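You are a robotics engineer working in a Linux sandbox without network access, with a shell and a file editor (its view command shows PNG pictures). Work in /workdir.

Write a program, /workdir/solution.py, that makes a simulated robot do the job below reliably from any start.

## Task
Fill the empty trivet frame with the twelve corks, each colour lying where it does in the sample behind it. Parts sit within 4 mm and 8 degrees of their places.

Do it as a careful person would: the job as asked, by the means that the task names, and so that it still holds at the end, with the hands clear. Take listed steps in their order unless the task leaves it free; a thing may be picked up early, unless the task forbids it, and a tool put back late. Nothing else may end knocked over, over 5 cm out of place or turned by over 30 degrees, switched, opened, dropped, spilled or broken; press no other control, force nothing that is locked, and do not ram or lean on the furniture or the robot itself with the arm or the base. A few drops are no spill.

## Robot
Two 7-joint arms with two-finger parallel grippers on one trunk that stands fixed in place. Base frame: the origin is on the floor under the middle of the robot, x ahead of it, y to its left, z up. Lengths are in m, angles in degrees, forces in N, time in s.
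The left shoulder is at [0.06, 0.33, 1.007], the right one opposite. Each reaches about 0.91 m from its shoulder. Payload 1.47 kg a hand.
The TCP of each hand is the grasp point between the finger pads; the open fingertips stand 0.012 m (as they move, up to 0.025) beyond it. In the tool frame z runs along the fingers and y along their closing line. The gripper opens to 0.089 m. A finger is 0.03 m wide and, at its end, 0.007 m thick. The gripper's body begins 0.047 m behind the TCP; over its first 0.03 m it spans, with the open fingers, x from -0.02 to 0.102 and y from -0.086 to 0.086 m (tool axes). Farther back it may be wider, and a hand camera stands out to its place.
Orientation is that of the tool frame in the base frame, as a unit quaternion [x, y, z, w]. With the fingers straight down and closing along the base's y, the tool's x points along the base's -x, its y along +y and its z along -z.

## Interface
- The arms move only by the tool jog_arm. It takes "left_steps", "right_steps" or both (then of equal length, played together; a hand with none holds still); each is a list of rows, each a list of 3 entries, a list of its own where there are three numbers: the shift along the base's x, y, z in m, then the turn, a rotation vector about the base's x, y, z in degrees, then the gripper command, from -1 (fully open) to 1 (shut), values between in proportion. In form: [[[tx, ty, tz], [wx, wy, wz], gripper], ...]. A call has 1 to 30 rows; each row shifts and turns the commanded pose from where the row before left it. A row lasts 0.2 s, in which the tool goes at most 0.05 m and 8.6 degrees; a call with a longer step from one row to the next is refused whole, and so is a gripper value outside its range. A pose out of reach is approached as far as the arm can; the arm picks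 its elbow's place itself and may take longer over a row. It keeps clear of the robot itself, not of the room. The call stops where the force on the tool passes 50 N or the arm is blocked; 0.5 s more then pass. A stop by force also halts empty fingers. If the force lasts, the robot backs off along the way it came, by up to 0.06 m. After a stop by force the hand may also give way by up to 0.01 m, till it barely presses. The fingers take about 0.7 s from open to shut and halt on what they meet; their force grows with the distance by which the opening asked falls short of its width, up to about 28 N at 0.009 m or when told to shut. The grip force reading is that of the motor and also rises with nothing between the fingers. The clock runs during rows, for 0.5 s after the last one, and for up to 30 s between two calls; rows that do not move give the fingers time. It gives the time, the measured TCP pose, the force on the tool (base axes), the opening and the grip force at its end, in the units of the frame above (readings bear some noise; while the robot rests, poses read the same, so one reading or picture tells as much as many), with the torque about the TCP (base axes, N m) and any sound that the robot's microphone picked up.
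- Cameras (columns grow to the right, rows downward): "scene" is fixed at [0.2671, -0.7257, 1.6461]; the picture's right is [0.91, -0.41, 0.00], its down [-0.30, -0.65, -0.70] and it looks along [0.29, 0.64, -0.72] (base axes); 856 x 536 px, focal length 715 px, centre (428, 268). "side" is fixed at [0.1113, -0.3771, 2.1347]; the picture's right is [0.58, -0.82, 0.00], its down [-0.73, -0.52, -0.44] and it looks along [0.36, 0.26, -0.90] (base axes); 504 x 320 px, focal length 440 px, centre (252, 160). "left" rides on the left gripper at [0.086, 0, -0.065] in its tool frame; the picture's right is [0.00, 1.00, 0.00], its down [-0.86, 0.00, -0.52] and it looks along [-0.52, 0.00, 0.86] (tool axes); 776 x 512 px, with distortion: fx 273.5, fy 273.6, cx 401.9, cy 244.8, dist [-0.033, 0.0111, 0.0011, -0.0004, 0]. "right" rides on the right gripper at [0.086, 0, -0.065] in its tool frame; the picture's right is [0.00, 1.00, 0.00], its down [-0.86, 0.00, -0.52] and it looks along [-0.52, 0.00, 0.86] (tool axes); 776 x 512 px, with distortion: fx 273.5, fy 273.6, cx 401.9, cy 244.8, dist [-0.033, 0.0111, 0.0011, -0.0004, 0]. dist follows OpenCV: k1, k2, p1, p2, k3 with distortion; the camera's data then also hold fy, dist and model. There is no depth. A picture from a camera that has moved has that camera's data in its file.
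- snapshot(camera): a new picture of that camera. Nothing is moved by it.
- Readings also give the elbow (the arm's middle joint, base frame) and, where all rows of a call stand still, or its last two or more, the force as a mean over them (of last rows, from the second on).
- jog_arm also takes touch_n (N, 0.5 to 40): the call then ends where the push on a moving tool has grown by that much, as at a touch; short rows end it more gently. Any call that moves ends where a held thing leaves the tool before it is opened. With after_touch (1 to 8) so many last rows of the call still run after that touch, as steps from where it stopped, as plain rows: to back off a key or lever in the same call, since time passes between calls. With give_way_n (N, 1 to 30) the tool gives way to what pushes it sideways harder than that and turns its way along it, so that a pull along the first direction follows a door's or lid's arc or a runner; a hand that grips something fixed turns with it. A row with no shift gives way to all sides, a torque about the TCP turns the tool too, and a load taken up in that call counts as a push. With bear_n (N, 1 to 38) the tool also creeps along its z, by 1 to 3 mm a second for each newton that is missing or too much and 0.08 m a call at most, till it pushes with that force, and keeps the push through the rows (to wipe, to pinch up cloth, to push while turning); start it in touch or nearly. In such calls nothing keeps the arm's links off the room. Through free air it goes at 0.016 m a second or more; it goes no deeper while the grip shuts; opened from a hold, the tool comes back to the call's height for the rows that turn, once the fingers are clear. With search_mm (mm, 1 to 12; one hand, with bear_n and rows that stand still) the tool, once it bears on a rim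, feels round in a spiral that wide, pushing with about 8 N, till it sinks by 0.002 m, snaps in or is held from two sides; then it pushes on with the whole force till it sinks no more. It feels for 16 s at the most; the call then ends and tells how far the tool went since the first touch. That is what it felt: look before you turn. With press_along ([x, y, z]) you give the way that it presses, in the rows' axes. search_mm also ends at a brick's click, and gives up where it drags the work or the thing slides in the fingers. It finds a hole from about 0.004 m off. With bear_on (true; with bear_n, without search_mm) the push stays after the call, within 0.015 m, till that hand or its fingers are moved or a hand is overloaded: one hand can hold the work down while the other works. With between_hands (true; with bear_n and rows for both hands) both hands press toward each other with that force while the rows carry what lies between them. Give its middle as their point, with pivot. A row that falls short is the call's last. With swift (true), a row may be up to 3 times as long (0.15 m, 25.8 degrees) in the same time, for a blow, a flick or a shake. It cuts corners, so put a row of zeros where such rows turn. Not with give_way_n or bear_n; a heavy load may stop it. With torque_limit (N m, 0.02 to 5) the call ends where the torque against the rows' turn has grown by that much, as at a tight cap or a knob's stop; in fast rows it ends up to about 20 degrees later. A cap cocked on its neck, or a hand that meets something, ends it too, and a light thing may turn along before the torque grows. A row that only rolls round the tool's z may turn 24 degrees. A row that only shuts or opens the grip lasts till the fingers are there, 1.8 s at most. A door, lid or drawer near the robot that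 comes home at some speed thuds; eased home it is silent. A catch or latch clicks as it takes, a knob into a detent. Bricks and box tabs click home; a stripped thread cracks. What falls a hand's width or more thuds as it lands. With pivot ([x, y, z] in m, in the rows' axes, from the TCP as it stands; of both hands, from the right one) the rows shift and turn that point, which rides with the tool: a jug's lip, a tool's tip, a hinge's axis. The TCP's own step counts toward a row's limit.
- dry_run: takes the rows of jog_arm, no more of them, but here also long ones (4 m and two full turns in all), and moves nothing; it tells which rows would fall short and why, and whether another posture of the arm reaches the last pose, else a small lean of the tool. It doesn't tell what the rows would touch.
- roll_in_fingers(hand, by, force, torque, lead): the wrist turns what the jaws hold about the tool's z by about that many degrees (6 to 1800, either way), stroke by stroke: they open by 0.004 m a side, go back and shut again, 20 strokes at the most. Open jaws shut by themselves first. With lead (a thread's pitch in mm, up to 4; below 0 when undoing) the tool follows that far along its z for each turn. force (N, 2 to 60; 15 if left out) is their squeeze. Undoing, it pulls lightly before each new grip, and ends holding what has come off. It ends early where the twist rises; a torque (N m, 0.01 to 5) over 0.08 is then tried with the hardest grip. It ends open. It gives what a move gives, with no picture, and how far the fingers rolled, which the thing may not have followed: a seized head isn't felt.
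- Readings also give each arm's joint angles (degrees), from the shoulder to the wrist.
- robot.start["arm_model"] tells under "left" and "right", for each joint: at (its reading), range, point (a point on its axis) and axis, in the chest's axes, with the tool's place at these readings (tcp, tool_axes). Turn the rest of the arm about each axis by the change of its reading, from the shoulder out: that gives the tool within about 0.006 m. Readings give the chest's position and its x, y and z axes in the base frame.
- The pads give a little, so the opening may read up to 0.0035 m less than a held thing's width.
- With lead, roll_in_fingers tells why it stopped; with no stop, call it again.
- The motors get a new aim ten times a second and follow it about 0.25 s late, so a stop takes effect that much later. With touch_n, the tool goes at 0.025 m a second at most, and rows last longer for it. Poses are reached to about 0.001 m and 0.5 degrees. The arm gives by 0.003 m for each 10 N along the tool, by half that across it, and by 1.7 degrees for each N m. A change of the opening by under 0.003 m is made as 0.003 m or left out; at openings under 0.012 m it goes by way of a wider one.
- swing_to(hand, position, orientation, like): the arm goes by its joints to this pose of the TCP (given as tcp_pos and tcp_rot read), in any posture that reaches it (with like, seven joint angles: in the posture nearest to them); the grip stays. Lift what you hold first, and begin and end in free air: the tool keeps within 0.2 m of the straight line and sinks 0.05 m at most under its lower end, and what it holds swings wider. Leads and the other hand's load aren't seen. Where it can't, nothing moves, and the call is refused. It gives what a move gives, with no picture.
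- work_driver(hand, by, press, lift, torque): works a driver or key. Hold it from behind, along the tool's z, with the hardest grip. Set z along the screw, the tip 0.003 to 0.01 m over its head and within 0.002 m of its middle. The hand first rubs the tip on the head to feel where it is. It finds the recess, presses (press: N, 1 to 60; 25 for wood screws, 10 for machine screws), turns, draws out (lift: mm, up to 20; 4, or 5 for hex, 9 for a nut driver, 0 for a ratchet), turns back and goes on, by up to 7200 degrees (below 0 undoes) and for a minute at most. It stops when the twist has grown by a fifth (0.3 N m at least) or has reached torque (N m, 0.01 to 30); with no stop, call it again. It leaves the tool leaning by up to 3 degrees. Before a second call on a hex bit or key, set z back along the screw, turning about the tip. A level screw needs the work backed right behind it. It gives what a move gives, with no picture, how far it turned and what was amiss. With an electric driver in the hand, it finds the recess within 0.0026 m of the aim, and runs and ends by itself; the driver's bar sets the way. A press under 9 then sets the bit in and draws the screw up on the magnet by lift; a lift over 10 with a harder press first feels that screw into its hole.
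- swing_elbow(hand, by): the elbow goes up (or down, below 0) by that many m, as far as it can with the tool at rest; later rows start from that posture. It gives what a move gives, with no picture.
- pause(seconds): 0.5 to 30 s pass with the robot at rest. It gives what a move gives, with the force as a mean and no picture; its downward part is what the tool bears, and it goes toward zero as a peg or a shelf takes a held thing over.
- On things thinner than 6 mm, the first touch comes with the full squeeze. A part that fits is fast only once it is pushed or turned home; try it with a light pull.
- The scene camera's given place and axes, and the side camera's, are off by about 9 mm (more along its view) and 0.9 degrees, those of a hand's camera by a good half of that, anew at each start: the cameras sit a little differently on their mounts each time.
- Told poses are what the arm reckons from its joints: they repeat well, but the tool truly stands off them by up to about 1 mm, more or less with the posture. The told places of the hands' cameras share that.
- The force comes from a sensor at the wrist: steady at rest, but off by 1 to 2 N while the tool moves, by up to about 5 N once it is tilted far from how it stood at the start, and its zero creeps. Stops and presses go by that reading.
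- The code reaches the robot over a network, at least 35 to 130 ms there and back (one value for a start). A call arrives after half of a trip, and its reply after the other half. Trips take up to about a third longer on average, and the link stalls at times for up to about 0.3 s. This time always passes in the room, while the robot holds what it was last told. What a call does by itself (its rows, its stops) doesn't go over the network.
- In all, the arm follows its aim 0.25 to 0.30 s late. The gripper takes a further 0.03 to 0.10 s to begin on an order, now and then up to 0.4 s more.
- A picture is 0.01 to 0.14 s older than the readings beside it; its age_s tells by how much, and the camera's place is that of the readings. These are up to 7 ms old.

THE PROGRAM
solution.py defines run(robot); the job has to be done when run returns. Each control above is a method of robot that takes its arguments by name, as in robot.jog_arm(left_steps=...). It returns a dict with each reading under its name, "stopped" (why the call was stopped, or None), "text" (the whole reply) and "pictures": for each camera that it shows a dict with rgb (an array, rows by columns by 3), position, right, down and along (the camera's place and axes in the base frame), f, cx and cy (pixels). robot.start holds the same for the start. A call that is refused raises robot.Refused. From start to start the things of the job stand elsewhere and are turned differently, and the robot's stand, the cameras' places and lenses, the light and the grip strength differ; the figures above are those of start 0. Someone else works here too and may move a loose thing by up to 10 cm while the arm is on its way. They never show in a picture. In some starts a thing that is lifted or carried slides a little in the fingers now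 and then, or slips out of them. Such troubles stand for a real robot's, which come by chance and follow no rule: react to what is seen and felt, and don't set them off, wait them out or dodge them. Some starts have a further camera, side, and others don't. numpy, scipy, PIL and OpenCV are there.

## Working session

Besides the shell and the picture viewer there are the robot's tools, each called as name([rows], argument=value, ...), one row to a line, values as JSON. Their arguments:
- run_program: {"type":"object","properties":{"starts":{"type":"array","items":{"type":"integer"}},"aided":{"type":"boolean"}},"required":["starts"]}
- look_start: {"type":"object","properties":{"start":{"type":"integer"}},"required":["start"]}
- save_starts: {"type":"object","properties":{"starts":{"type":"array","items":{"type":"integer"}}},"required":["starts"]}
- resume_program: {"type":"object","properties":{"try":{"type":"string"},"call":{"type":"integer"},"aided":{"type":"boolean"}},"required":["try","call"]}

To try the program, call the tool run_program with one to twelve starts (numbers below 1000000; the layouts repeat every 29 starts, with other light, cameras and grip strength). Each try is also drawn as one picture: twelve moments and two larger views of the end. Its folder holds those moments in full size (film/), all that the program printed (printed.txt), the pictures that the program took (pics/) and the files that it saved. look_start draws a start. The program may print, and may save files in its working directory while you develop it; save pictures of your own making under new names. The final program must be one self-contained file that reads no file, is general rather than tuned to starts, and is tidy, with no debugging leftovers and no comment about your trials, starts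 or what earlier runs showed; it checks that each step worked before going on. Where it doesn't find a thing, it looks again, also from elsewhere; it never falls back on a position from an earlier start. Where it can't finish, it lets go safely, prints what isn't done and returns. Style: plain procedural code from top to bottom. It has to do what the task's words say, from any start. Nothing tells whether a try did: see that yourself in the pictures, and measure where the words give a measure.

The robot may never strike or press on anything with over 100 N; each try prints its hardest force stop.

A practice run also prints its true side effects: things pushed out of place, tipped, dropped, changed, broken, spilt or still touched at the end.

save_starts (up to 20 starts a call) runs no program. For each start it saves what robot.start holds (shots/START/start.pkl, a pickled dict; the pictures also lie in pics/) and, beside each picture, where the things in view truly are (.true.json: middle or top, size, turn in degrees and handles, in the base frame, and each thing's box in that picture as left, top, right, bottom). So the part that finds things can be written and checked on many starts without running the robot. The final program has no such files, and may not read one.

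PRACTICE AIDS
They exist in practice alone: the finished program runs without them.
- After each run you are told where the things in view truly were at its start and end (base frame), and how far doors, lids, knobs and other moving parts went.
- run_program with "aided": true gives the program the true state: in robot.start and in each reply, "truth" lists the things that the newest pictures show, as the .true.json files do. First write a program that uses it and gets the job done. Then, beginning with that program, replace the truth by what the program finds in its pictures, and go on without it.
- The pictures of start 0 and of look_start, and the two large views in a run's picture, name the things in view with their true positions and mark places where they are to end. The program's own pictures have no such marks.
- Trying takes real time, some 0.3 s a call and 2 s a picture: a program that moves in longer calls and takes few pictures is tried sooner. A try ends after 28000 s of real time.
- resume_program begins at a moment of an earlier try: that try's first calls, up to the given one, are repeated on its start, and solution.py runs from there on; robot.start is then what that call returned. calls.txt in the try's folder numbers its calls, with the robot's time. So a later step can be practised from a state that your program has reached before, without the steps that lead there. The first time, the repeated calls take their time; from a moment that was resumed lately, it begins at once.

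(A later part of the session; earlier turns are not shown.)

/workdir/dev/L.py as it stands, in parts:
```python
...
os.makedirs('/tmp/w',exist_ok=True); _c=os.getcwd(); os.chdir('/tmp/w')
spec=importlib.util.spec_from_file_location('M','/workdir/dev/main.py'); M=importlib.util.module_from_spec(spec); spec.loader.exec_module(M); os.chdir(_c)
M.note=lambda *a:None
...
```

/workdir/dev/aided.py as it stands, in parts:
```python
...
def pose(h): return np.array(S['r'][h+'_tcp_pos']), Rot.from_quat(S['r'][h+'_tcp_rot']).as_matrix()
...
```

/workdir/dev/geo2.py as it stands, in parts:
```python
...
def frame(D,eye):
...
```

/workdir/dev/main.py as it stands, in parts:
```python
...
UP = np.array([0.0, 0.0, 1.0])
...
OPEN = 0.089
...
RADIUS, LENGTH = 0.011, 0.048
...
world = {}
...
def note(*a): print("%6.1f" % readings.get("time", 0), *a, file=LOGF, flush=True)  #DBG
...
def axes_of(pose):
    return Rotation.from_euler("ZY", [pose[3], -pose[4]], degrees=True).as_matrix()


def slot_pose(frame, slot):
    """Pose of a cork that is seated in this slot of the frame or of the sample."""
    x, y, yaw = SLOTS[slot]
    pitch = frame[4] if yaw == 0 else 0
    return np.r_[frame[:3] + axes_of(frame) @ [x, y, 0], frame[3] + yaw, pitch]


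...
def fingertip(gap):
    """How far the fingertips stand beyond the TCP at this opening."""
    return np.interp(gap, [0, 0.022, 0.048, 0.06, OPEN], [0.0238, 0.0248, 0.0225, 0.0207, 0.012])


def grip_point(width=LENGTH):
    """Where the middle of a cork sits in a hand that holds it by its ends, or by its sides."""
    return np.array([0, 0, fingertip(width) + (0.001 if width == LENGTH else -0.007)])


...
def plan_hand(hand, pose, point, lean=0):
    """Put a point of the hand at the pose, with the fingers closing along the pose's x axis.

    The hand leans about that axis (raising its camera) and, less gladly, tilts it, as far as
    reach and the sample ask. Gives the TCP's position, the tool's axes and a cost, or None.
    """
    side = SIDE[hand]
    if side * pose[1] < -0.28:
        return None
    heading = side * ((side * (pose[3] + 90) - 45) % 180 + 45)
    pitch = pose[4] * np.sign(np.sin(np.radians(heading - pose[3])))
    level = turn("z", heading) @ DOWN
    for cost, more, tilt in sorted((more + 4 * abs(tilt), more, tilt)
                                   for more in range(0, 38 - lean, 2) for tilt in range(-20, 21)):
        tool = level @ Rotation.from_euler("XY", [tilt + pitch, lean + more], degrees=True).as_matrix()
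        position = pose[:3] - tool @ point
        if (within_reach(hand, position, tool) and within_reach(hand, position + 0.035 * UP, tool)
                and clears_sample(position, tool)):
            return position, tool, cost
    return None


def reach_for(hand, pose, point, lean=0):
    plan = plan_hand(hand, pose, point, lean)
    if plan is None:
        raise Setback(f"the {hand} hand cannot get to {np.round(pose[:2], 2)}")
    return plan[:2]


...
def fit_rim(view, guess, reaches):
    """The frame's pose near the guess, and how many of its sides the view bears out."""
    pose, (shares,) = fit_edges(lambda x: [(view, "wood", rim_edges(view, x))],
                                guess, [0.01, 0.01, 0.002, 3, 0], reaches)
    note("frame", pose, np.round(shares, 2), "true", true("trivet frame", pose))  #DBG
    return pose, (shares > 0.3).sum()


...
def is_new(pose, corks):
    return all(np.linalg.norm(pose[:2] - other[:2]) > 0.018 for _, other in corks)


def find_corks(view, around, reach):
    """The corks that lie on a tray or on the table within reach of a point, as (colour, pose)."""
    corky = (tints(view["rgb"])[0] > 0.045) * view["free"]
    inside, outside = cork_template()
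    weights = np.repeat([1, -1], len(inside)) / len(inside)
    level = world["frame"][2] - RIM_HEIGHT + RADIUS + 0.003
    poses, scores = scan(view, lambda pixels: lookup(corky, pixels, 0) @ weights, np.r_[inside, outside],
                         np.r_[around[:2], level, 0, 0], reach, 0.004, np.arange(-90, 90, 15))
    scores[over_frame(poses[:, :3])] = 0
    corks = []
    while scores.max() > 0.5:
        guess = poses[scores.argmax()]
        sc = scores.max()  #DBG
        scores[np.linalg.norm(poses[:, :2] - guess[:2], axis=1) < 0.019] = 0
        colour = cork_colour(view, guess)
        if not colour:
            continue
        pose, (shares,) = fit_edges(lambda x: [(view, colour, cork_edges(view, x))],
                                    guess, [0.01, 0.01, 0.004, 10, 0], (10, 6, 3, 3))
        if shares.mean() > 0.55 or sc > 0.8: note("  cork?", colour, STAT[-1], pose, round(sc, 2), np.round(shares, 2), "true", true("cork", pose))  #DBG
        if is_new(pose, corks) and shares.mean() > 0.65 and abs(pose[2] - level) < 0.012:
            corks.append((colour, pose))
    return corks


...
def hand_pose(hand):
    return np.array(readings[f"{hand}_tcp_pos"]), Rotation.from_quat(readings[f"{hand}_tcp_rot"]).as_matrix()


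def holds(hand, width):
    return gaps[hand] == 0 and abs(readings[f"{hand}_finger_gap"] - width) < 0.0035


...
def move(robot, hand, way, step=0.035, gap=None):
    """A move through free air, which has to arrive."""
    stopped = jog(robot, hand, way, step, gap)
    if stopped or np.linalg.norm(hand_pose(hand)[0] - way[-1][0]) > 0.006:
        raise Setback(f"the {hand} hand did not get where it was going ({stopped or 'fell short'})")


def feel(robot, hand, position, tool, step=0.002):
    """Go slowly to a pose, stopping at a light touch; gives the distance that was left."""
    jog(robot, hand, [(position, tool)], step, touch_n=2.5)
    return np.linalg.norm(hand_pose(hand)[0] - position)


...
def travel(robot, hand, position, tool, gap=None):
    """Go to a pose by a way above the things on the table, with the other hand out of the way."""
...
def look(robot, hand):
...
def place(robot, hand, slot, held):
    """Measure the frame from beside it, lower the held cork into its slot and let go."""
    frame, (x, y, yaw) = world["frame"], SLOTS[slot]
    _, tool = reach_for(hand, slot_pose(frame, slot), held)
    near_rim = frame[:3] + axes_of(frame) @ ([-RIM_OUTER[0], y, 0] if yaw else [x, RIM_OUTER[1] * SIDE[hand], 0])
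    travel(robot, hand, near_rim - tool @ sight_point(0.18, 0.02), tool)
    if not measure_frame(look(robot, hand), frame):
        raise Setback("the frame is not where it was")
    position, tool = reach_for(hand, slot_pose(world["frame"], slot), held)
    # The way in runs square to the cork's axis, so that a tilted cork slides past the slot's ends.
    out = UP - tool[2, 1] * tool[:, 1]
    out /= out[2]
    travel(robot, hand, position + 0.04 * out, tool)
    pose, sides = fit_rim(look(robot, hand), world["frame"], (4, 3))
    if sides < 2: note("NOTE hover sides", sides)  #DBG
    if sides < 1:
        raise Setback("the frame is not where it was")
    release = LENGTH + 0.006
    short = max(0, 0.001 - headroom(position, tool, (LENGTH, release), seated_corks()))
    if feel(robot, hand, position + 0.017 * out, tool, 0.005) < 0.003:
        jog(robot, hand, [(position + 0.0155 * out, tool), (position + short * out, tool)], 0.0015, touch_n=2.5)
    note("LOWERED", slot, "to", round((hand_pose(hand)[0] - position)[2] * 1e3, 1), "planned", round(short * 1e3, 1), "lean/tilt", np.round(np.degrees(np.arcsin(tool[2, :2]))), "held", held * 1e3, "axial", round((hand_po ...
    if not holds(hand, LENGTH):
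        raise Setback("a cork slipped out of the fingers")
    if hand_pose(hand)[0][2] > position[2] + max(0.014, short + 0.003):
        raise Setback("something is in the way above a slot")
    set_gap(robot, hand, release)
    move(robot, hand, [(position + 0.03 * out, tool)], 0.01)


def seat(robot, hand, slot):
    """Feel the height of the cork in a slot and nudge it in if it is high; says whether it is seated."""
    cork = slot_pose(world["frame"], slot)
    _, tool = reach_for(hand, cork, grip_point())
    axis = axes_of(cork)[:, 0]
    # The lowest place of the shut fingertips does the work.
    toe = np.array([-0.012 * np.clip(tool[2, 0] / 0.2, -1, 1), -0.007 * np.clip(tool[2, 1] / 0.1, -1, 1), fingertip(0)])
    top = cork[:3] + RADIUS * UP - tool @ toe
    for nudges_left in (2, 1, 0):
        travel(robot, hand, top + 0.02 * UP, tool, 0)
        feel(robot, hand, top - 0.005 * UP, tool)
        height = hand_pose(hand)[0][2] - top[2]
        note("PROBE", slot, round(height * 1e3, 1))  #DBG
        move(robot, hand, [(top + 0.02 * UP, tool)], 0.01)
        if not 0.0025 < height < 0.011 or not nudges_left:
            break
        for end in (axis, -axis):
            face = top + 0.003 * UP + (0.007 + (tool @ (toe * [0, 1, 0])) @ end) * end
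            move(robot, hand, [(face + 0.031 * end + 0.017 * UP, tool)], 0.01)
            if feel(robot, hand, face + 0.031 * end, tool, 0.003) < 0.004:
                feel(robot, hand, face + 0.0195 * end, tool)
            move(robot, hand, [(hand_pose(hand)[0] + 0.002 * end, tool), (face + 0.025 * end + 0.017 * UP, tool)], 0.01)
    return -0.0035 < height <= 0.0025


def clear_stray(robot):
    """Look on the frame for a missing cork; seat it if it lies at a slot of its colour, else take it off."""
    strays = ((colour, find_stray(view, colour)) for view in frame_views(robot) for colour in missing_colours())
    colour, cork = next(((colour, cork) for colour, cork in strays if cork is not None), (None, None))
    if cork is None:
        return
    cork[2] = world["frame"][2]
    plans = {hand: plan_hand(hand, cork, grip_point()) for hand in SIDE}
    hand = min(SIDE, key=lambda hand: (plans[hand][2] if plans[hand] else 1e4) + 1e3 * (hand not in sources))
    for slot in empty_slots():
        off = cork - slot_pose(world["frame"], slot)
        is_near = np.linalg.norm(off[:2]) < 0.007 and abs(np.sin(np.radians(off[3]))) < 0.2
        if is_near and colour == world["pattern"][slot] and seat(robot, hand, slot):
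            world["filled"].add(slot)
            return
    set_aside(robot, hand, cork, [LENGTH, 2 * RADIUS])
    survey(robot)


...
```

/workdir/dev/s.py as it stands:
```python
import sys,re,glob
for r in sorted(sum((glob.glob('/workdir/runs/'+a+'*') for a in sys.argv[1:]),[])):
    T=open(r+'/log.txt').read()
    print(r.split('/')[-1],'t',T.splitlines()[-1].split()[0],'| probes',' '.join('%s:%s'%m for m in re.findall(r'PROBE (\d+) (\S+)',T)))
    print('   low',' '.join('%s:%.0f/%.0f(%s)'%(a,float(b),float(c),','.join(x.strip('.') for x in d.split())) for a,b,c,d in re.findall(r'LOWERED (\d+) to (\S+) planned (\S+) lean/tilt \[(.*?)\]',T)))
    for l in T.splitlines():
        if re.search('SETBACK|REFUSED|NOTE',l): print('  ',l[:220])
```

run_program(starts=[4,6,7,9,14,16,18,19])

```text
start 4: the program ran to its end; ended at 411 s after 248 calls; force stops 0; side effects: none; picture: runs/013_start4/film.png
truly, at the start (base frame, m): trivet frame middle [0.586, -0.016, 0.771], turned -83.0 degrees; wine-stained cork middle [0.496, -0.255, 0.776], turned -97.0 degrees; pale cork middle [0.48, 0.287, 0.776], turned -84.0 degrees; dark cork middle [0.579, -0.265, 0.776], turned -97.0 degrees; dark cork middle [0.493, 0.164, 0.776], turned -84.0 degrees; pale cork middle [0.577, 0.173, 0.776], turned -84.0 degrees; wine-stained cork middle [0.563, 0.296, 0.776], turned -84.0 degrees; pale cork middle [0.489, -0.317, 0.776], turned -97.0 degrees; dark cork middle [0.503, -0.194, 0.776], turned -97.0 degrees; wine-stained cork middle [0.487, 0.226, 0.776], turned -84.0 degrees; wine-stained cork middle [0.572, -0.327, 0.776], turned -97.0 degrees; dark cork middle [0.57, 0.235, 0.776], turned -84.0 degrees; pale cork middle [0.587, -0.204,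 0.776], turned -97.0 degrees; cork tray middle [0.528, 0.23, 0.766], turned -84.0 degrees; cork tray middle [0.538, -0.26, 0.766], turned -97.0 degrees; record brush middle [0.74, 0.3, 0.771], turned -98.0 degrees
truly, at the end (base frame, m): trivet frame middle [0.586, -0.016, 0.771], turned -83.0 degrees; wine-stained cork middle [0.599, -0.014, 0.782], turned -173.0 degrees; pale cork middle [0.603, 0.051, 0.782], turned -83.0 degrees; dark cork middle [0.561, -0.031, 0.782], turned -83.0 degrees; dark cork middle [0.558, -0.007, 0.782], turned -83.0 degrees; pale cork middle [0.565, 0.034, 0.782], turned 7.0 degrees; wine-stained cork middle [0.625, -0.011, 0.782], turned 7.0 degrees; pale cork middle [0.619, -0.076, 0.782], turned -83.0 degrees; dark cork middle [0.616, -0.051, 0.782], turned -83.0 degrees; wine-stained cork middle [0.54, 0.031, 0.782], turned 7.0 degrees; wine-stained cork middle [0.579, -0.069, 0.782], turned -172.0 degrees; dark cork middle [0.607, 0.025, 0.782], turned -83.0 degrees; pale cork middle [0.554, -0.072, 0.782], turned -174.0 degrees; cork tray middle [0.538, -0.26, 0.766], turned -97.0 degrees; cork tray middle [0.528, 0.23, 0.766], turned -84.0 degrees; tumbler middle [0.73, -0.51, 0.806], turned -90.0 degrees
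All twelve corks are seated as in the sample.

start 6: the program ran to its end; ended at 404 s after 242 calls; force stops 0; side effects: none; picture: runs/013_start6/film.png
truly, at the start (base frame, m): trivet frame middle [0.641, 0.094, 0.771], turned -90.0 degrees; wine-stained cork middle [0.557, -0.161, 0.776], turned -93.0 degrees; pale cork middle [0.529, 0.381, 0.776], turned -88.0 degrees; dark cork middle [0.64, -0.166, 0.776], turned -93.0 degrees; dark cork middle [0.534, 0.258, 0.776], turned -88.0 degrees; pale cork middle [0.618, 0.261, 0.776], turned -88.0 degrees; wine-stained cork middle [0.613, 0.385, 0.776], turned -88.0 degrees; pale cork middle [0.553, -0.223, 0.776], turned -93.0 degrees; dark cork middle [0.56, -0.099, 0.776], turned -93.0 degrees; wine-stained cork middle [0.532, 0.319, 0.776], turned -88.0 degrees; wine-stained cork middle [0.637, -0.228, 0.776], turned -93.0 degrees; dark cork middle [0.616, 0.323, 0.776], turned -88.0 degrees; pale cork middle [0.644, -0.104, 0.776], turned -93.0 degrees; cork tray middle [0.574, 0.321, 0.766], turned -88.0 degrees; cork tray middle [0.598, -0.164, 0.766], turned -93.0 degrees; record brush middle [0.79, 0.4, 0.771], turned -98.0 degrees
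truly, at the end (base frame, m): trivet frame middle [0.641, 0.094, 0.771], turned -90.0 degrees; wine-stained cork middle [0.628, 0.042, 0.782], turned -180.0 degrees; pale cork middle [0.667, 0.159, 0.782], turned -90.0 degrees; dark cork middle [0.616, 0.107, 0.782], turned -91.0 degrees; dark cork middle [0.668, 0.055, 0.782], turned -90.0 degrees; pale cork middle [0.629, 0.146, 0.782], turned 0.0 degrees; wine-stained cork middle [0.655, 0.094, 0.782], turned 0.0 degrees; pale cork middle [0.603, 0.042, 0.782], turned -180.0 degrees; dark cork middle [0.616, 0.081, 0.782], turned -90.0 degrees; wine-stained cork middle [0.602, 0.145, 0.782], turned 0.0 degrees; wine-stained cork middle [0.68, 0.094, 0.782], turned 180.0 degrees; dark cork middle [0.668, 0.132, 0.782], turned -90.0 degrees; pale cork middle [0.668, 0.03, 0.782], turned -90.0 degrees; cork tray middle [0.574, 0.321, 0.766], turned -88.0 degrees; tumbler middle [0.78, -0.41, 0.806], turned -90.0 degrees; cork tray middle [0.598, -0.164, 0.766], turned -93.0 degrees
All twelve corks are seated as in the sample.

start 7: the program ran to its end; ended at 429 s after 248 calls; force stops 0; side effects: none; picture: runs/013_start7/film.png
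truly, at the start (base frame, m): trivet frame middle [0.64, -0.07, 0.771], turned -90.0 degrees; wine-stained cork middle [0.533, -0.32, 0.776], turned -84.0 degrees; pale cork middle [0.557, 0.241, 0.776], turned -104.0 degrees; dark cork middle [0.617, -0.311, 0.776], turned -84.0 degrees; dark cork middle [0.526, 0.121, 0.776], turned -104.0 degrees; pale cork middle [0.608, 0.1, 0.776], turned -104.0 degrees; wine-stained cork middle [0.638, 0.22, 0.776], turned -104.0 degrees; pale cork middle [0.54, -0.381, 0.776], turned -84.0 degrees; dark cork middle [0.527, -0.258, 0.776], turned -84.0 degrees; wine-stained cork middle [0.541, 0.181, 0.776], turned -104.0 degrees; wine-stained cork middle [0.624, -0.372, 0.776], turned -84.0 degrees; dark cork middle [0.623, 0.16, 0.776], turned -104.0 degrees; pale cork middle [0.61, -0.249, 0.776], turned -84.0 degrees; cork tray middle [0.575, -0.315, 0.766], turned -84.0 degrees; cork tray middle [0.582, 0.171, 0.766], turned -104.0 degrees
truly, at the end (base frame, m): trivet frame middle [0.64, -0.07, 0.771], turned -90.0 degrees; wine-stained cork middle [0.627, -0.122, 0.782], turned 180.0 degrees; pale cork middle [0.628, -0.018, 0.782], turned 0.0 degrees; dark cork middle [0.614, -0.083, 0.782], turned -90.0 degrees; dark cork middle [0.614, -0.057, 0.782], turned -90.0 degrees; pale cork middle [0.666, -0.006, 0.782], turned -90.0 degrees; wine-stained cork middle [0.678, -0.07, 0.782], turned 0.0 degrees; pale cork middle [0.666, -0.135, 0.782], turned -91.0 degrees; dark cork middle [0.666, -0.108, 0.782], turned -90.0 degrees; wine-stained cork middle [0.602, -0.019, 0.782], turned 0.0 degrees; wine-stained cork middle [0.653, -0.07, 0.782], turned 179.0 degrees; dark cork middle [0.666, -0.031, 0.782],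 turned -90.0 degrees; pale cork middle [0.602, -0.122, 0.782], turned -180.0 degrees; cork tray middle [0.575, -0.315, 0.766], turned -84.0 degrees; cork tray middle [0.582, 0.171, 0.766], turned -104.0 degrees; dip dish middle [0.77, -0.41, 0.78], turned -90.0 degrees
truly, parts that move: middle table drawer slides from 0 (shut) to 330 (open) mm: 0 at the start, 0 to 0 on the way, 0 at the end
All twelve corks are seated as in the sample.

start 9: the program ran to its end; ended at 406 s after 244 calls; force stops 0; side effects: none; picture: runs/013_start9/film.png
truly, at the start (base frame, m): trivet frame middle [0.59, -0.093, 0.771], turned -92.0 degrees; wine-stained cork middle [0.508, -0.31, 0.776], turned -90.0 degrees; pale cork middle [0.506, 0.225, 0.776], turned -86.0 degrees; dark cork middle [0.592, -0.31, 0.776], turned -90.0 degrees; dark cork middle [0.515, 0.102, 0.776], turned -86.0 degrees; pale cork middle [0.599, 0.108, 0.776], turned -86.0 degrees; wine-stained cork middle [0.59, 0.231, 0.776], turned -86.0 degrees; pale cork middle [0.508, -0.372, 0.776], turned -90.0 degrees; dark cork middle [0.508, -0.248, 0.776], turned -90.0 degrees; wine-stained cork middle [0.511, 0.163, 0.776], turned -86.0 degrees; wine-stained cork middle [0.592, -0.372, 0.776], turned -90.0 degrees; dark cork middle [0.595, 0.169, 0.776], turned -86.0 degrees; pale cork middle [0.592, -0.248, 0.776], turned -90.0 degrees; cork tray middle [0.553, 0.166, 0.766], turned -86.0 degrees; sample trivet middle [0.757, -0.022, 0.831], turned -78.0 degrees; cork tray middle [0.55, -0.31, 0.766], turned -90.0 degrees
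truly, at the end (base frame, m): trivet frame middle [0.59, -0.093, 0.771], turned -92.0 degrees; wine-stained cork middle [0.576, -0.144, 0.782], turned 178.0 degrees; pale cork middle [0.579, -0.041, 0.782], turned -1.0 degrees; dark cork middle [0.615, -0.132, 0.782], turned -92.0 degrees; dark cork middle [0.565, -0.079, 0.782], turned -92.0 degrees; pale cork middle [0.618, -0.029, 0.782], turned -92.0 degrees; wine-stained cork middle [0.604, -0.093, 0.782], turned -2.0 degrees; pale cork middle [0.614, -0.158, 0.782], turned -91.0 degrees; dark cork middle [0.564, -0.104, 0.782], turned -92.0 degrees; wine-stained cork middle [0.553, -0.04, 0.782], turned -2.0 degrees; wine-stained cork middle [0.629, -0.094, 0.782], turned 178.0 degrees; dark cork middle [0.617, -0.055, 0.782], turned -92.0 degrees; pale cork middle [0.549, -0.143, 0.782], turned 178.0 degrees; cork tray middle [0.55, -0.31, 0.766], turned -90.0 degrees; dip dish middle [0.72, -0.41, 0.78], turned -90.0 degrees; tumbler middle [0.73, -0.56, 0.806], turned -90.0 degrees
All twelve corks are seated as in the sample.

start 14: the program ran to its end; ended at 417 s after 246 calls; force stops 0; side effects: none; picture: runs/013_start14/film.png
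truly, at the start (base frame, m): trivet frame middle [0.743, -0.011, 0.771], turned -94.0 degrees; wine-stained cork middle [0.646, -0.248, 0.776], turned -87.0 degrees; pale cork middle [0.662, 0.3, 0.776], turned -94.0 degrees; dark cork middle [0.73, -0.243, 0.776], turned -87.0 degrees; dark cork middle [0.653, 0.176, 0.776], turned -94.0 degrees; pale cork middle [0.737, 0.17, 0.776], turned -94.0 degrees; wine-stained cork middle [0.746, 0.294, 0.776], turned -94.0 degrees; pale cork middle [0.649, -0.31, 0.776], turned -87.0 degrees; dark cork middle [0.642, -0.186, 0.776], turned -87.0 degrees; wine-stained cork middle [0.658, 0.238, 0.776], turned -94.0 degrees; wine-stained cork middle [0.733, -0.305, 0.776], turned -87.0 degrees; dark cork middle [0.742, 0.232, 0.776], turned -94.0 degrees; pale cork middle [0.726, -0.181, 0.776], turned -87.0 degrees
truly, at the end (base frame, m): trivet frame middle [0.743, -0.011, 0.771], turned -94.0 degrees; wine-stained cork middle [0.726, -0.062, 0.782], turned 176.0 degrees; pale cork middle [0.734, 0.041, 0.782], turned -4.0 degrees; dark cork middle [0.766, -0.051, 0.782], turned -93.0 degrees; dark cork middle [0.771, 0.026, 0.782], turned -94.0 degrees; pale cork middle [0.772, 0.051, 0.782], turned -94.0 degrees; wine-stained cork middle [0.755, -0.012, 0.782], turned -3.0 degrees; pale cork middle [0.764, -0.078, 0.782], turned -94.0 degrees; dark cork middle [0.716, -0.022, 0.782], turned -94.0 degrees; wine-stained cork middle [0.708, 0.043, 0.782], turned -4.0 degrees; wine-stained cork middle [0.782, -0.013, 0.782], turned 176.0 degrees; dark cork middle [0.718, 0.004, 0.782], turned -95.0 degrees; pale cork middle [0.701, -0.06, 0.782], turned 176.0 degrees; cork tray middle [0.688, -0.246, 0.766], turned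 -87.0 degrees
truly, parts that move: middle table drawer slides from 0 (shut) to 330 (open) mm: 0 at the start, 0 to 0 on the way, 0 at the end
All twelve corks are seated as in the sample.

start 16: the program ran to its end; ended at 399 s after 244 calls; force stops 0; side effects: none; picture: runs/013_start16/film.png
truly, at the start (base frame, m): trivet frame middle [0.635, 0.058, 0.771], turned -93.0 degrees; wine-stained cork middle [0.558, -0.16, 0.776], turned -90.0 degrees; pale cork middle [0.525, 0.362, 0.776], turned -77.0 degrees; dark cork middle [0.642, -0.16, 0.776], turned -90.0 degrees; dark cork middle [0.553, 0.241, 0.776], turned -77.0 degrees; pale cork middle [0.635, 0.26, 0.776], turned -77.0 degrees; wine-stained cork middle [0.607, 0.381, 0.776], turned -77.0 degrees; pale cork middle [0.558, -0.222, 0.776], turned -90.0 degrees; dark cork middle [0.558, -0.098, 0.776], turned -90.0 degrees; wine-stained cork middle [0.539, 0.302, 0.776], turned -77.0 degrees; wine-stained cork middle [0.642, -0.222, 0.776], turned -90.0 degrees; dark cork middle [0.621, 0.321, 0.776], turned -77.0 degrees; pale cork middle [0.642, -0.098, 0.776], turned -90.0 degrees; cork tray middle [0.58, 0.311, 0.766], turned -77.0 degrees
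truly, at the end (base frame, m): trivet frame middle [0.635, 0.058, 0.771], turned -93.0 degrees; wine-stained cork middle [0.62, 0.007, 0.782], turned 177.0 degrees; pale cork middle [0.665, 0.12, 0.782], turned -93.0 degrees; dark cork middle [0.659, 0.018, 0.782], turned -93.0 degrees; dark cork middle [0.61, 0.072, 0.782], turned -93.0 degrees; pale cork middle [0.625, 0.111, 0.782], turned -3.0 degrees; wine-stained cork middle [0.599, 0.112, 0.782], turned -3.0 degrees; pale cork middle [0.658, -0.008, 0.782], turned -93.0 degrees; dark cork middle [0.609, 0.046, 0.782], turned -94.0 degrees; wine-stained cork middle [0.648, 0.057, 0.782], turned -5.0 degrees; wine-stained cork middle [0.675, 0.055, 0.782], turned 177.0 degrees; dark cork middle [0.663, 0.094, 0.782], turned -93.0 degrees; pale cork middle [0.593, 0.009, 0.782], turned 177.0 degrees; cork tray middle [0.58, 0.311, 0.766], turned -77.0 degrees; tumbler middle [0.78, -0.41, 0.806], turned -90.0 degrees; cork tray middle [0.6, -0.16, 0.766], turned -90.0 degrees
All twelve corks are seated as in the sample.

start 18: the program ran to its end; ended at 409 s after 244 calls; force stops 0; side effects: none; picture: runs/013_start18/film.png
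truly, at the start (base frame, m): trivet frame middle [0.637, -0.079, 0.771], turned -84.0 degrees; wine-stained cork middle [0.541, -0.31, 0.776], turned -96.0 degrees; pale cork middle [0.557, 0.225, 0.776], turned -93.0 degrees; dark cork middle [0.625, -0.318, 0.776], turned -96.0 degrees; dark cork middle [0.551, 0.101, 0.776], turned -93.0 degrees; pale cork middle [0.635, 0.097, 0.776], turned -93.0 degrees; wine-stained cork middle [0.641, 0.221, 0.776], turned -93.0 degrees; pale cork middle [0.535, -0.371, 0.776], turned -96.0 degrees; dark cork middle [0.547, -0.248, 0.776], turned -96.0 degrees; wine-stained cork middle [0.554, 0.163, 0.776], turned -93.0 degrees; wine-stained cork middle [0.619, -0.38, 0.776], turned -96.0 degrees; dark cork middle [0.638, 0.159, 0.776], turned -93.0 degrees; pale cork middle [0.631, -0.256, 0.776], turned -96.0 degrees; cork tray middle [0.596, 0.161, 0.766], turned -93.0 degrees; cork tray middle [0.583, -0.314, 0.766], turned -96.0 degrees; record brush middle [0.79, 0.25, 0.771], turned -98.0 degrees
truly, at the end (base frame, m): trivet frame middle [0.637, -0.079, 0.771], turned -84.0 degrees; wine-stained cork middle [0.629, -0.132, 0.782], turned -174.0 degrees; pale cork middle [0.62, -0.029, 0.782], turned 6.0 degrees; dark cork middle [0.667, -0.115, 0.782], turned -84.0 degrees; dark cork middle [0.611, -0.07, 0.782], turned -84.0 degrees; pale cork middle [0.657, -0.013, 0.782], turned -84.0 degrees; wine-stained cork middle [0.594, -0.032, 0.782], turned 6.0 degrees; pale cork middle [0.669, -0.142, 0.782], turned -84.0 degrees; dark cork middle [0.613, -0.095, 0.782], turned -85.0 degrees; wine-stained cork middle [0.651, -0.078, 0.782], turned 6.0 degrees; wine-stained cork middle [0.675, -0.075, 0.782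], turned -174.0 degrees; dark cork middle [0.659, -0.039, 0.782], turned -84.0 degrees; pale cork middle [0.604, -0.135, 0.782], turned -174.0 degrees; cork tray middle [0.583, -0.314, 0.766], turned -96.0 degrees; dip dish middle [0.77, -0.41, 0.78], turned -90.0 degrees; tumbler middle [0.78, -0.56, 0.806], turned -90.0 degrees
All twelve corks are seated as in the sample.

start 19: the program ran to its end; ended at 486 s after 287 calls; force stops 0; side effects: none; picture: runs/013_start19/film.png
truly, at the start (base frame, m): trivet frame middle [0.647, -0.131, 0.771], turned -91.0 degrees; wine-stained cork middle [0.557, -0.358, 0.776], turned -88.0 degrees; pale cork middle [0.547, 0.181, 0.776], turned -88.0 degrees; dark cork middle [0.641, -0.355, 0.776], turned -88.0 degrees; dark cork middle [0.551, 0.057, 0.776], turned -88.0 degrees; pale cork middle [0.635, 0.06, 0.776], turned -88.0 degrees; wine-stained cork middle [0.631, 0.183, 0.776], turned -88.0 degrees; pale cork middle [0.559, -0.42, 0.776], turned -88.0 degrees; dark cork middle [0.555, -0.296, 0.776], turned -88.0 degrees; wine-stained cork middle [0.549, 0.119, 0.776], turned -88.0 degrees; wine-stained cork middle [0.643, -0.417, 0.776], turned -88.0 degrees; dark cork middle [0.633, 0.122, 0.776], turned -88.0 degrees; pale cork middle [0.639, -0.293, 0.776], turned -88.0 degrees; cork tray middle [0.591, 0.12, 0.766], turned -88.0 degrees; cork tray middle [0.599, -0.356, 0.766], turned -88.0 degrees
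truly, at the end (base frame, m): trivet frame middle [0.647, -0.131, 0.771], turned -91.0 degrees; wine-stained cork middle [0.633, -0.183, 0.782], turned 179.0 degrees; pale cork middle [0.636, -0.079, 0.782], turned -1.0 degrees; dark cork middle [0.674, -0.092, 0.782], turned -91.0 degrees; dark cork middle [0.622, -0.118, 0.782], turned -91.0 degrees; pale cork middle [0.675, -0.066, 0.782], turned -91.0 degrees; wine-stained cork middle [0.61, -0.079, 0.782], turned -1.0 degrees; pale cork middle [0.673, -0.195, 0.782], turned -91.0 degrees; dark cork middle [0.673, -0.17, 0.782], turned -91.0 degrees; wine-stained cork middle [0.687, -0.132, 0.782], turned -1.0 degrees; wine-stained cork middle [0.66, -0.131, 0.782], turned 179.0 degrees; dark cork middle [0.622, -0.144, 0.782], turned -91.0 degrees; pale cork middle [0.608, -0.183, 0.782], turned 179.0 degrees; cork tray middle [0.599, -0.357, 0.766], turned -88.0 degrees; dip dish middle [0.77, -0.46, 0.78], turned -90.0 degrees
All twelve corks are seated as in the sample.
```

```bash
cd /workdir; python dev/s.py 013
```

```text
013_start14 t 416.6 | probes 0:-0.8 1:-0.2 2:-1.3 3:-1.0 4:-0.7 5:-1.0 6:-0.8 7:-1.0 8:-1.0 9:-1.7 10:-1.4 11:-0.2
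   low 0:4/4(20,0) 1:4/4(16,0) 2:8/8(10,-11) 3:7/7(4,-11) 4:8/0(6,0) 5:1/0(0,0) 6:8/6(26,1) 7:6/4(20,1) 8:0/0(2,0) 9:1/0(0,0) 10:9/9(6,0) 11:10/10(14,0)
013_start16 t 398.9 | probes 0:0.1 1:-0.3 2:-0.7 3:-1.0 4:-0.5 5:-0.3 6:-0.2 7:-0.4 8:-0.1 9:-0.2 10:-0.5 11:-0.9
   low 0:3/1(6,0) 1:2/0(0,0) 2:0/1(0,0) 3:8/0(0,0) 4:2/1(0,0) 5:0/0(0,0) 6:8/0(0,0) 7:7/0(0,0) 8:1/0(0,0) 9:2/0(0,0) 10:8/9(0,0) 11:8/9(0,0)
013_start18 t 409.1 | probes 0:-0.0 1:-0.1 2:-0.5 3:-0.6 4:-0.7 5:-0.3 6:-0.2 7:-0.1 8:-0.3 9:-0.5 10:-0.0 11:-0.1
   low 0:2/0(0,0) 1:0/1(2,0) 2:0/0(0,0) 3:-0/0(0,0) 4:3/0(0,0) 5:1/0(0,0) 6:0/0(0,0) 7:2/0(0,0) 8:1/0(0,0) 9:2/0(0,0) 10:10/9(0,0) 11:9/9(0,0)
013_start19 t 486.1 | probes 0:-0.1 1:0.0 2:-0.3 3:-0.1 4:-0.5 5:-0.4 6:-0.4 7:-0.5 8:0.0 9:-0.3 10:-0.2 11:5.9 11:5.6 11:-0.2
   low 0:4/3(18,0) 1:2/2(4,0) 2:8/0(0,0) 3:2/2(8,0) 4:-0/0(0,0) 5:-0/0(0,0) 6:-0/0(0,0) 7:0/0(0,0) 8:0/0(0,0) 9:-1/0(0,0) 10:10/11(8,0) 11:9/9(4,0)
    404.9 SETBACK the left hand did not get where it was going (fell short)
    454.9 NOTE stray? dark [ 0.6212 -0.1183  0.793  -5.6601  0.    ] 1.0 true None
013_start4 t 410.6 | probes 0:-0.1 1:-1.2 2:-0.2 3:-0.5 4:-0.2 5:-0.3 6:-1.2 7:-1.3 8:-1.1 9:-1.3 10:-1.0 11:-0.6
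   low 0:2/2(6,0) 1:0/0(0,0) 2:2/0(0,0) 3:7/0(0,0) 4:0/0(0,0) 5:1/0(0,0) 6:0/0(0,0) 7:7/0(0,0) 8:0/1(0,0) 9:7/0(0,0) 10:8/8(0,0) 11:9/9(0,0)
013_start6 t 404.2 | probes 0:-1.0 1:-0.4 2:-1.2 3:-1.2 4:-0.9 5:-0.7 6:-1.0 7:-1.3 8:-1.0 9:-1.7 10:-1.5 11:-1.6
   low 0:2/2(12,0) 1:2/1(4,0) 2:1/0(0,0) 3:7/0(0,0) 4:-0/0(0,0) 5:2/0(0,0) 6:10/0(0,0) 7:1/0(0,0) 8:0/0(0,0) 9:-0/0(0,0) 10:9/9(0,0) 11:10/9(0,0)
013_start7 t 429.2 | probes 0:-0.1 1:-0.7 2:-0.7 3:-0.6 4:-0.7 5:-0.7 6:-0.7 7:-0.7 8:-0.4 9:-1.0 10:-0.5 11:-0.8
   low 0:3/3(14,0) 1:1/1(6,0) 2:7/1(0,0) 3:0/0(0,0) 4:-1/0(0,0) 5:-0/0(0,0) 6:-0/0(0,0) 7:7/0(0,0) 8:2/0(0,0) 9:1/0(0,0) 10:8/9(0,0) 11:9/8(0,0)
013_start9 t 405.8 | probes 0:-0.0 1:-0.5 2:-0.2 3:-0.6 4:-0.5 5:-0.7 6:-0.2 7:-0.3 8:-0.1 9:0.0 10:-0.6 11:-0.6
   low 0:3/2(8,0) 1:0/0(0,0) 2:1/0(0,0) 3:8/0(0,0) 4:3/2(0,0) 5:2/0(0,0) 6:2/0(0,0) 7:8/0(0,0) 8:1/0(0,0) 9:4/0(0,0) 10:10/10(0,0) 11:9/9(0,0)
```

```bash
cd /workdir; ls runs/013_start19 runs/013_start19/film | head -30 | tr '\n' ' '; echo; sed -n '/LOWERED 11/,/SETBACK/p' runs/013_start19/log.txt | cut -c1-150 | sed 's/ J \[[^]]*\]//'; grep -h 'search_frame' runs/013*/log.txt | awk '{print $NF}' | sort | uniq -c | tr '\n' ' '; echo;  grep -h 'survey' runs/013*/log.txt | cut -c8- | sort | uniq -c
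```

```text
runs/013_start19: calls.txt film film.png log.pkl log.txt pics printed.txt solution.py  runs/013_start19/film: 00_0s.png 01_25s.png 02_49s.png 03_73s.png 04_98s.png 05_128s.png 06_168s.png 07_209s.png 08_260s.png 09_324s.png 10_404s.png 11_486s.png 
 397.1 LOWERED 11 to 8.8 planned 9.0 lean/tilt [4. 0.] held [ 0.0312 -0.     23.8473] axial 0.6
 398.1    gap 0.054 0.0539 0.0 
 399.3    jog left [ 0.621 -0.116  0.836] err [0.1 0.3 0.7] gap 0.0539 F [-0.2, -0.1, -0.5]  
 400.5    jog left [ 0.621 -0.12   0.837] err [-0.4  0.9 -0.8] gap 0.0 F [-0.2, -0.3, -0.5]  
 402.9    jog left [ 0.621 -0.12   0.812] err [ 0.1 -0.4 10.9] gap 0.0 F [0.0, -0.4, 0.3] stopped in row 9 (left hand)
 402.9 PROBE 11 5.9
 403.9    jog left [ 0.621 -0.12   0.837] err [-1.   0.  -0.7] gap 0.0 F [-0.4, -0.3, -0.4]  
 404.9    jog left [ 0.659 -0.121  0.837] err [-21.6   0.3   0.6] gap 0.0 F [0.0, -0.5, -0.4]  
 404.9 SETBACK the left hand did not get where it was going (fell short)
      2 0.88       1 0.92       1 0.94       1 0.95       3 0.96      12 0.98       5 1.0 
      1 survey 0 missing {'dark': 1}
      7 survey 12 missing {}
      1 survey 13 missing {}
```

View /workdir/runs/013_start19/film.png

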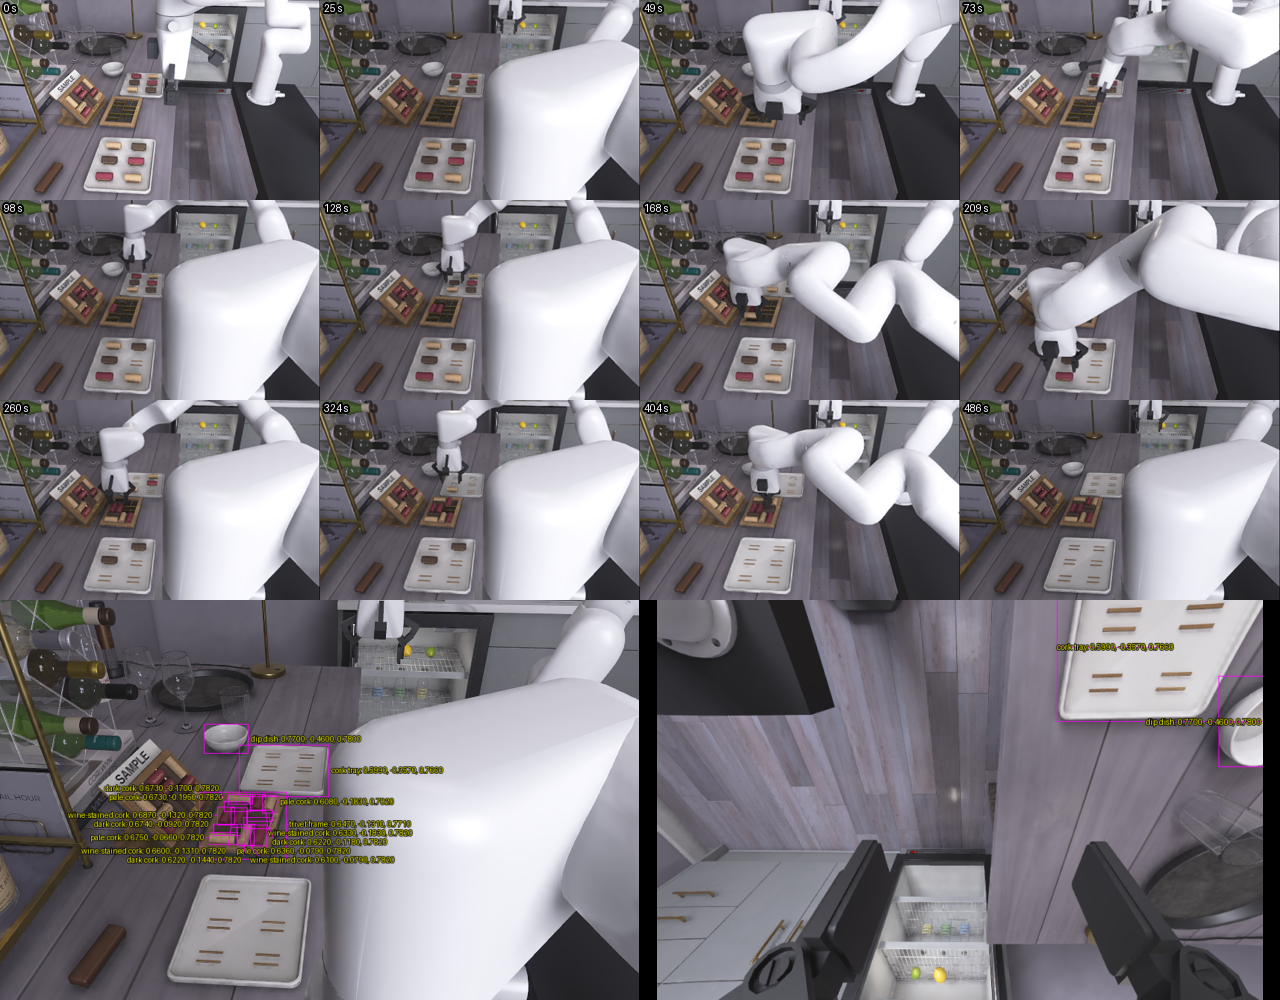

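```bash
cd /workdir; f=$(grep -l 'survey 13' runs/013*/log.txt); echo $f; sed -n '1,/survey/p' $f | grep 'cork?' | awk '{print}' | cut -c9-120 | grep -v '\] 1.0 \|\] 0.96 '; cat > dev/m.py <<'E'
import sys,re,glob,numpy as np
F=sorted(sum((glob.glob('/workdir/runs/'+a+'*/log.txt') for a in sys.argv[1:]),[]))
C=[];H=[];B=[];K=[]
for f in F:
    T=open(f).read().splitlines()
    fr=[]
    for i,l in enumerate(T):
        if 'cork?' in l:
            m=re.search(r'cork\? (\w+) (\S+) \[(.*?)\] (\S+) \[(.*?)\]',l); sh=np.array(m[5].split(),float); C.append((float(m[4]),sh.mean(),min(sh[1],sh[3]),float(m[3].split()[2])))
        if ' frame [' in l: fr.append(np.array(re.findall(r'\[(.*?)\]',l)[1].split(),float)); fr[-1]=np.r_[fr[-1],np.array(re.findall(r'\[(.*?)\]',l)[0].split(),float)]
        if 'LOWERED' in l: B.append(np.sort(fr[-2][:4])); H.append(np.r_[np.sort(fr[-1][:4]),(fr[-1]-fr[-2])[4:7]*1e3])
        if 'calibrated' in l: a=[np.array(x.replace(',',' ').split(),float) for x in re.findall(r'\[([^\[\]]*?)\]',l)]; K.append([*[np.sort(x)[1] for x in a[3:6]],a[6].mean(),a[2][2]])
np.set_printoptions(precision=3,suppress=True)
C=np.array(C); print('template>0.8:',(C[:,0]>.8).sum(),np.percentile(C[C[:,0]>.8],[0,1,5,50,100],axis=0).T); print('low template, mean>.6',C[(C[:,0]<=.8)&(C[:,1]>.6)])
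print('beside 3rd side',np.percentile(np.array(B)[:,1],[0,1,5,50])); print('hover',np.percentile(H,[0,2,50,100],axis=0).T); print('cal',np.min(K,0),np.max(K,0))
E
python dev/m.py 013
```

```text
runs/013_start14/log.txt
 cork? pale 0.08/0.41/2.6 [ 0.7375  0.1705  0.7746 -4.2742  0.    ] 0.92 [1. 1. 1. 1.] true None
 cork? dark 0.16/0.70/-1.2 [  0.8998   0.2767   0.7669 -97.5754   0.    ] 0.67 [1.   0.   0.93 0.71] true None
 cork? pale 0.14/0.54/1.2 [ 0.7257 -0.18    0.7742  3.526   0.    ] 0.92 [0.29 1.   1.   1.  ] true None
 cork? pale 0.12/0.47/2.1 [ 0.6484 -0.3097  0.7727  2.3818  0.    ] 0.79 [1. 1. 1. 1.] true None
template>0.8: 193 [[0.83  0.876 0.96  1.    1.   ]
 [0.267 0.439 0.785 1.    1.   ]
 [0.    0.064 1.    1.    1.   ]
 [0.765 0.766 0.767 0.774 0.781]]
low template, mean>.6 [[0.67  0.66  0.    0.767]
 [0.79  1.    1.    0.773]
 [0.79  0.965 1.    0.775]
 [0.58  1.    1.    0.769]
 [0.62  1.    1.    0.773]]
beside 3rd side [0.6   0.648 0.65  0.89 ]
hover [[ 0.     0.     0.29   0.58 ]
 [ 0.     0.     0.61   0.94 ]
 [ 0.46   0.48   0.79   1.   ]
 [ 0.6    0.708  1.     1.   ]
 [-2.1   -0.9    0.     0.8  ]
 [-1.    -0.61   0.     0.7  ]
 [-0.9   -0.71  -0.2    0.7  ]]
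cal [1.    0.73  1.    0.846 0.782] [1.    1.    1.    0.925 0.784]
```

```bash
cd /workdir; python - <<'E'
s=open('dev/main.py').read()
def rep(a,b):
    global s
    assert s.count(a)==1,(a,s.count(a)); s=s.replace(a,b)
def between(a,b,new):
    global s
    i=s.index(a); j=s.index(b,i) if b else len(s); s=s[:i]+new+s[j:]
rep('''        if is_new(pose, corks) and shares.mean() > 0.65 and abs(pose[2] - level) < 0.012:''','''        is_whole = shares.mean() > 0.65 and min(shares[1], shares[3]) > 0.3
        if is_whole and is_new(pose, corks) and abs(pose[2] - level) < 0.012:''')
rep('''    pose, sides = fit_rim(look(robot, hand), world["frame"], (4, 3))
    if sides < 2: note("NOTE hover sides", sides)  #DBG
    if sides < 1:''','''    if fit_rim(look(robot, hand), world["frame"], (4, 3))[1] < 2:''')
rep('range(-20, 21)','range(-24, 25)')
between('def seat(','def clear_stray','''def toe(tool):
    """The lowest place of the shut fingertips, in the tool frame."""
    return np.array([-0.012 * np.clip(tool[2, 0] / 0.2, -1, 1), -0.007 * np.clip(tool[2, 1] / 0.1, -1, 1), fingertip(0)])


def probe(robot, hand, cork):
    """Feel with shut fingers how much higher than this pose a cork lies."""
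    _, tool = reach_for(hand, cork, grip_point())
    top = cork[:3] + RADIUS * UP - tool @ toe(tool)
    travel(robot, hand, top + 0.022 * UP, tool, 0)
    feel(robot, hand, top - 0.005 * UP, tool)
    height = hand_pose(hand)[0][2] - top[2]
    move(robot, hand, [(top + 0.022 * UP, tool)], 0.01)
    return height


def nudge(robot, hand, cork, side):
    """Sweep shut fingers inward over one end of a seated cork's place, to push a raised end off its edge."""
    outward = side * axes_of(cork)[:, 0]
    end = cork + np.r_[LENGTH / 2 * outward + (RADIUS + 0.003) * UP, 0, 0]
    _, tool = reach_for(hand, end + np.r_[0.01 * outward, 0, 0], grip_point())
    # In this position the side of the fingertips is flush with that end.
    flush = end[:3] - tool @ toe(tool) + (0.007 + toe(tool)[1] * tool[:, 1] @ outward) * outward
    travel(robot, hand, flush + 0.008 * outward + 0.019 * UP, tool)
    if feel(robot, hand, flush + 0.008 * outward, tool, 0.003) < 0.004:
        feel(robot, hand, flush - 0.0045 * outward, tool)
    back = hand_pose(hand)[0] + 0.002 * outward
    move(robot, hand, [(back, tool), (np.r_[back[:2], flush[2] + 0.019], tool)], 0.01)


def seat(robot, hand, slot):
    """Feel the height of the cork in a slot and nudge it while it is high; says whether it is seated."""
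    cork = slot_pose(world["frame"], slot)
    height = probe(robot, hand, cork)
    note("PROBE", slot, round(height * 1e3, 1))  #DBG
    for side in (1, -1, 1, -1):
        if 0.0025 < height < 0.012:
            nudge(robot, hand, cork, side)
            height = probe(robot, hand, cork)
            note("PROBE", slot, round(height * 1e3, 1))  #DBG
    return -0.0045 < height <= 0.0025


''')
open('dev/main.py','w').write(s)
E
cat > dev/inject.py <<'E'


import random
_run, _jog, _place, _pick = run, jog, place, pick
FAULT = dict(plan=None, n=0)
SLIP, SHIFT, FAKE = %s
def place(robot, hand, slot, held):
    r = random.random()
    if r < SLIP and FAULT["n"] < 4:
        FAULT["n"] += 1; FAULT["plan"] = [random.choice([0, 0, 0, 1, 1, 2, 2]), random.random()]
    elif r < SLIP + SHIFT:
        FAULT["shift"] = random.choice([-1, 1]) * random.uniform(0.0015, 0.005)
        held = held + [0, FAULT["shift"], 0]; note("NOTE inject axial", slot, round(FAULT["shift"] * 1e3, 1))
    elif r < SLIP + SHIFT + FAKE:
        d = np.random.default_rng().uniform(-1, 1, 3); world["frame"] = world["frame"] + [-abs(d[0]) * 0.03, d[1] * 0.07, 0, d[2] * 10, 0]; note("NOTE inject frame", d)
    _place(robot, hand, slot, held)
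def jog(robot, hand, way, step, gap=None, **limits):
    p = FAULT["plan"]
    if p and holds(hand, LENGTH):
        p[0] -= 1
        if p[0] < 0:
            FAULT["plan"] = None
            class Cut:
                def jog_arm(self, **k):
                    rows = k[hand + "_steps"]; moving = [r for r in rows if np.linalg.norm(r[0]) > 1e-6]
                    n = int(p[1] * len(moving))
                    rows = rows[:n] + [[r[0], r[1], 1 - 2 * 0.056 / OPEN] for r in rows[n:n + 2]] + [[[0, 0, 0], [0, 0, 0], 1 - 2 * 0.056 / OPEN]] * 2 + [[[0, 0, 0], [0, 0, 0], 1]] * 4
                    out = dict(robot.jog_arm(**{hand + "_steps": rows[:30]})); out["stopped"] = "injected slip"; return out
            out = _jog(Cut(), hand, way, step, gap, **limits); note("NOTE inject slip at", np.round((hand_pose(hand)[0] - world["frame"][:3]), 3)); return out
    return _jog(robot, hand, way, step, gap, **limits)
E
cat > dev/build.py <<'E'
import sys
s=open('/workdir/dev/main.py').read()
if 'final' in sys.argv: s=''.join(l for l in s.splitlines(True) if '#DBG' not in l)
if 'inject' in sys.argv: s+=open('/workdir/dev/inject.py').read()%sys.argv[2]
open('/workdir/solution.py','w').write(s); compile(s,'s','exec'); print(len(s.splitlines()),'lines')
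E
python - <<'E'
import sys; sys.path.insert(0,'/workdir/dev')
from L import *
for fx,fy,yaw in ((0.743,-0.011,-4),(0.745,-0.13,8),(0.745,0.1,-8),(0.76,0,0)):
    M.world.update(frame=np.array([fx,fy,.782,yaw,0]),sample=np.array([fx+.137,fy,.835,0,52]))
    out=[]
    for slot in (0,2,3,6,7):
        c=M.slot_pose(M.world['frame'],slot)
        for side in (0,1):
            e=c+np.r_[side*0.034*M.axes_of(c)[:,0]+side*0.014*M.UP,0,0]
            P=[M.plan_hand(h,e,M.grip_point()) for h in M.SIDE]
            out.append('/'.join('-' if p is None else '%d,%d'%tuple(np.degrees(np.arcsin(p[1][2,:2])).round()) for p in P))
    print(fx,fy,out)
E
python dev/build.py inject "0.3,0.25,0.05"
```

```text
0.743 -0.011 ['22,0/20,0', '18,0/26,0', '10,-11/34,5', '4,-21/25,17', '4,-11/34,8', '4,-19/26,20', '23,-13/28,0', '16,-24/20,11', '21,-16/20,1', '31,-24/20,9']
0.745 -0.13 ['35,15/16,0', '36,3/12,0', '36,-7/2,7', '32,-18/2,15', '36,-3/0,9', '33,-13/2,16', '-/0,5', '-/0,13', '-/0,5', '-/0,13']
0.745 0.1 ['16,0/36,-6', '12,0/34,-17', '0,-7/34,19', '2,-14/-', '0,-6/-', '0,-14/-', '0,-10/36,3', '0,-18/35,13', '2,-11/34,0', '2,-19/35,9']
0.76 0 ['26,0/26,0', '22,0/30,0', '22,-9/21,16', '9,-21/27,24', '12,-10/21,19', '6,-20/-', '21,-16/22,9', '27,-24/9,21', '21,-19/12,10', '-/6,20']
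948 lines
```

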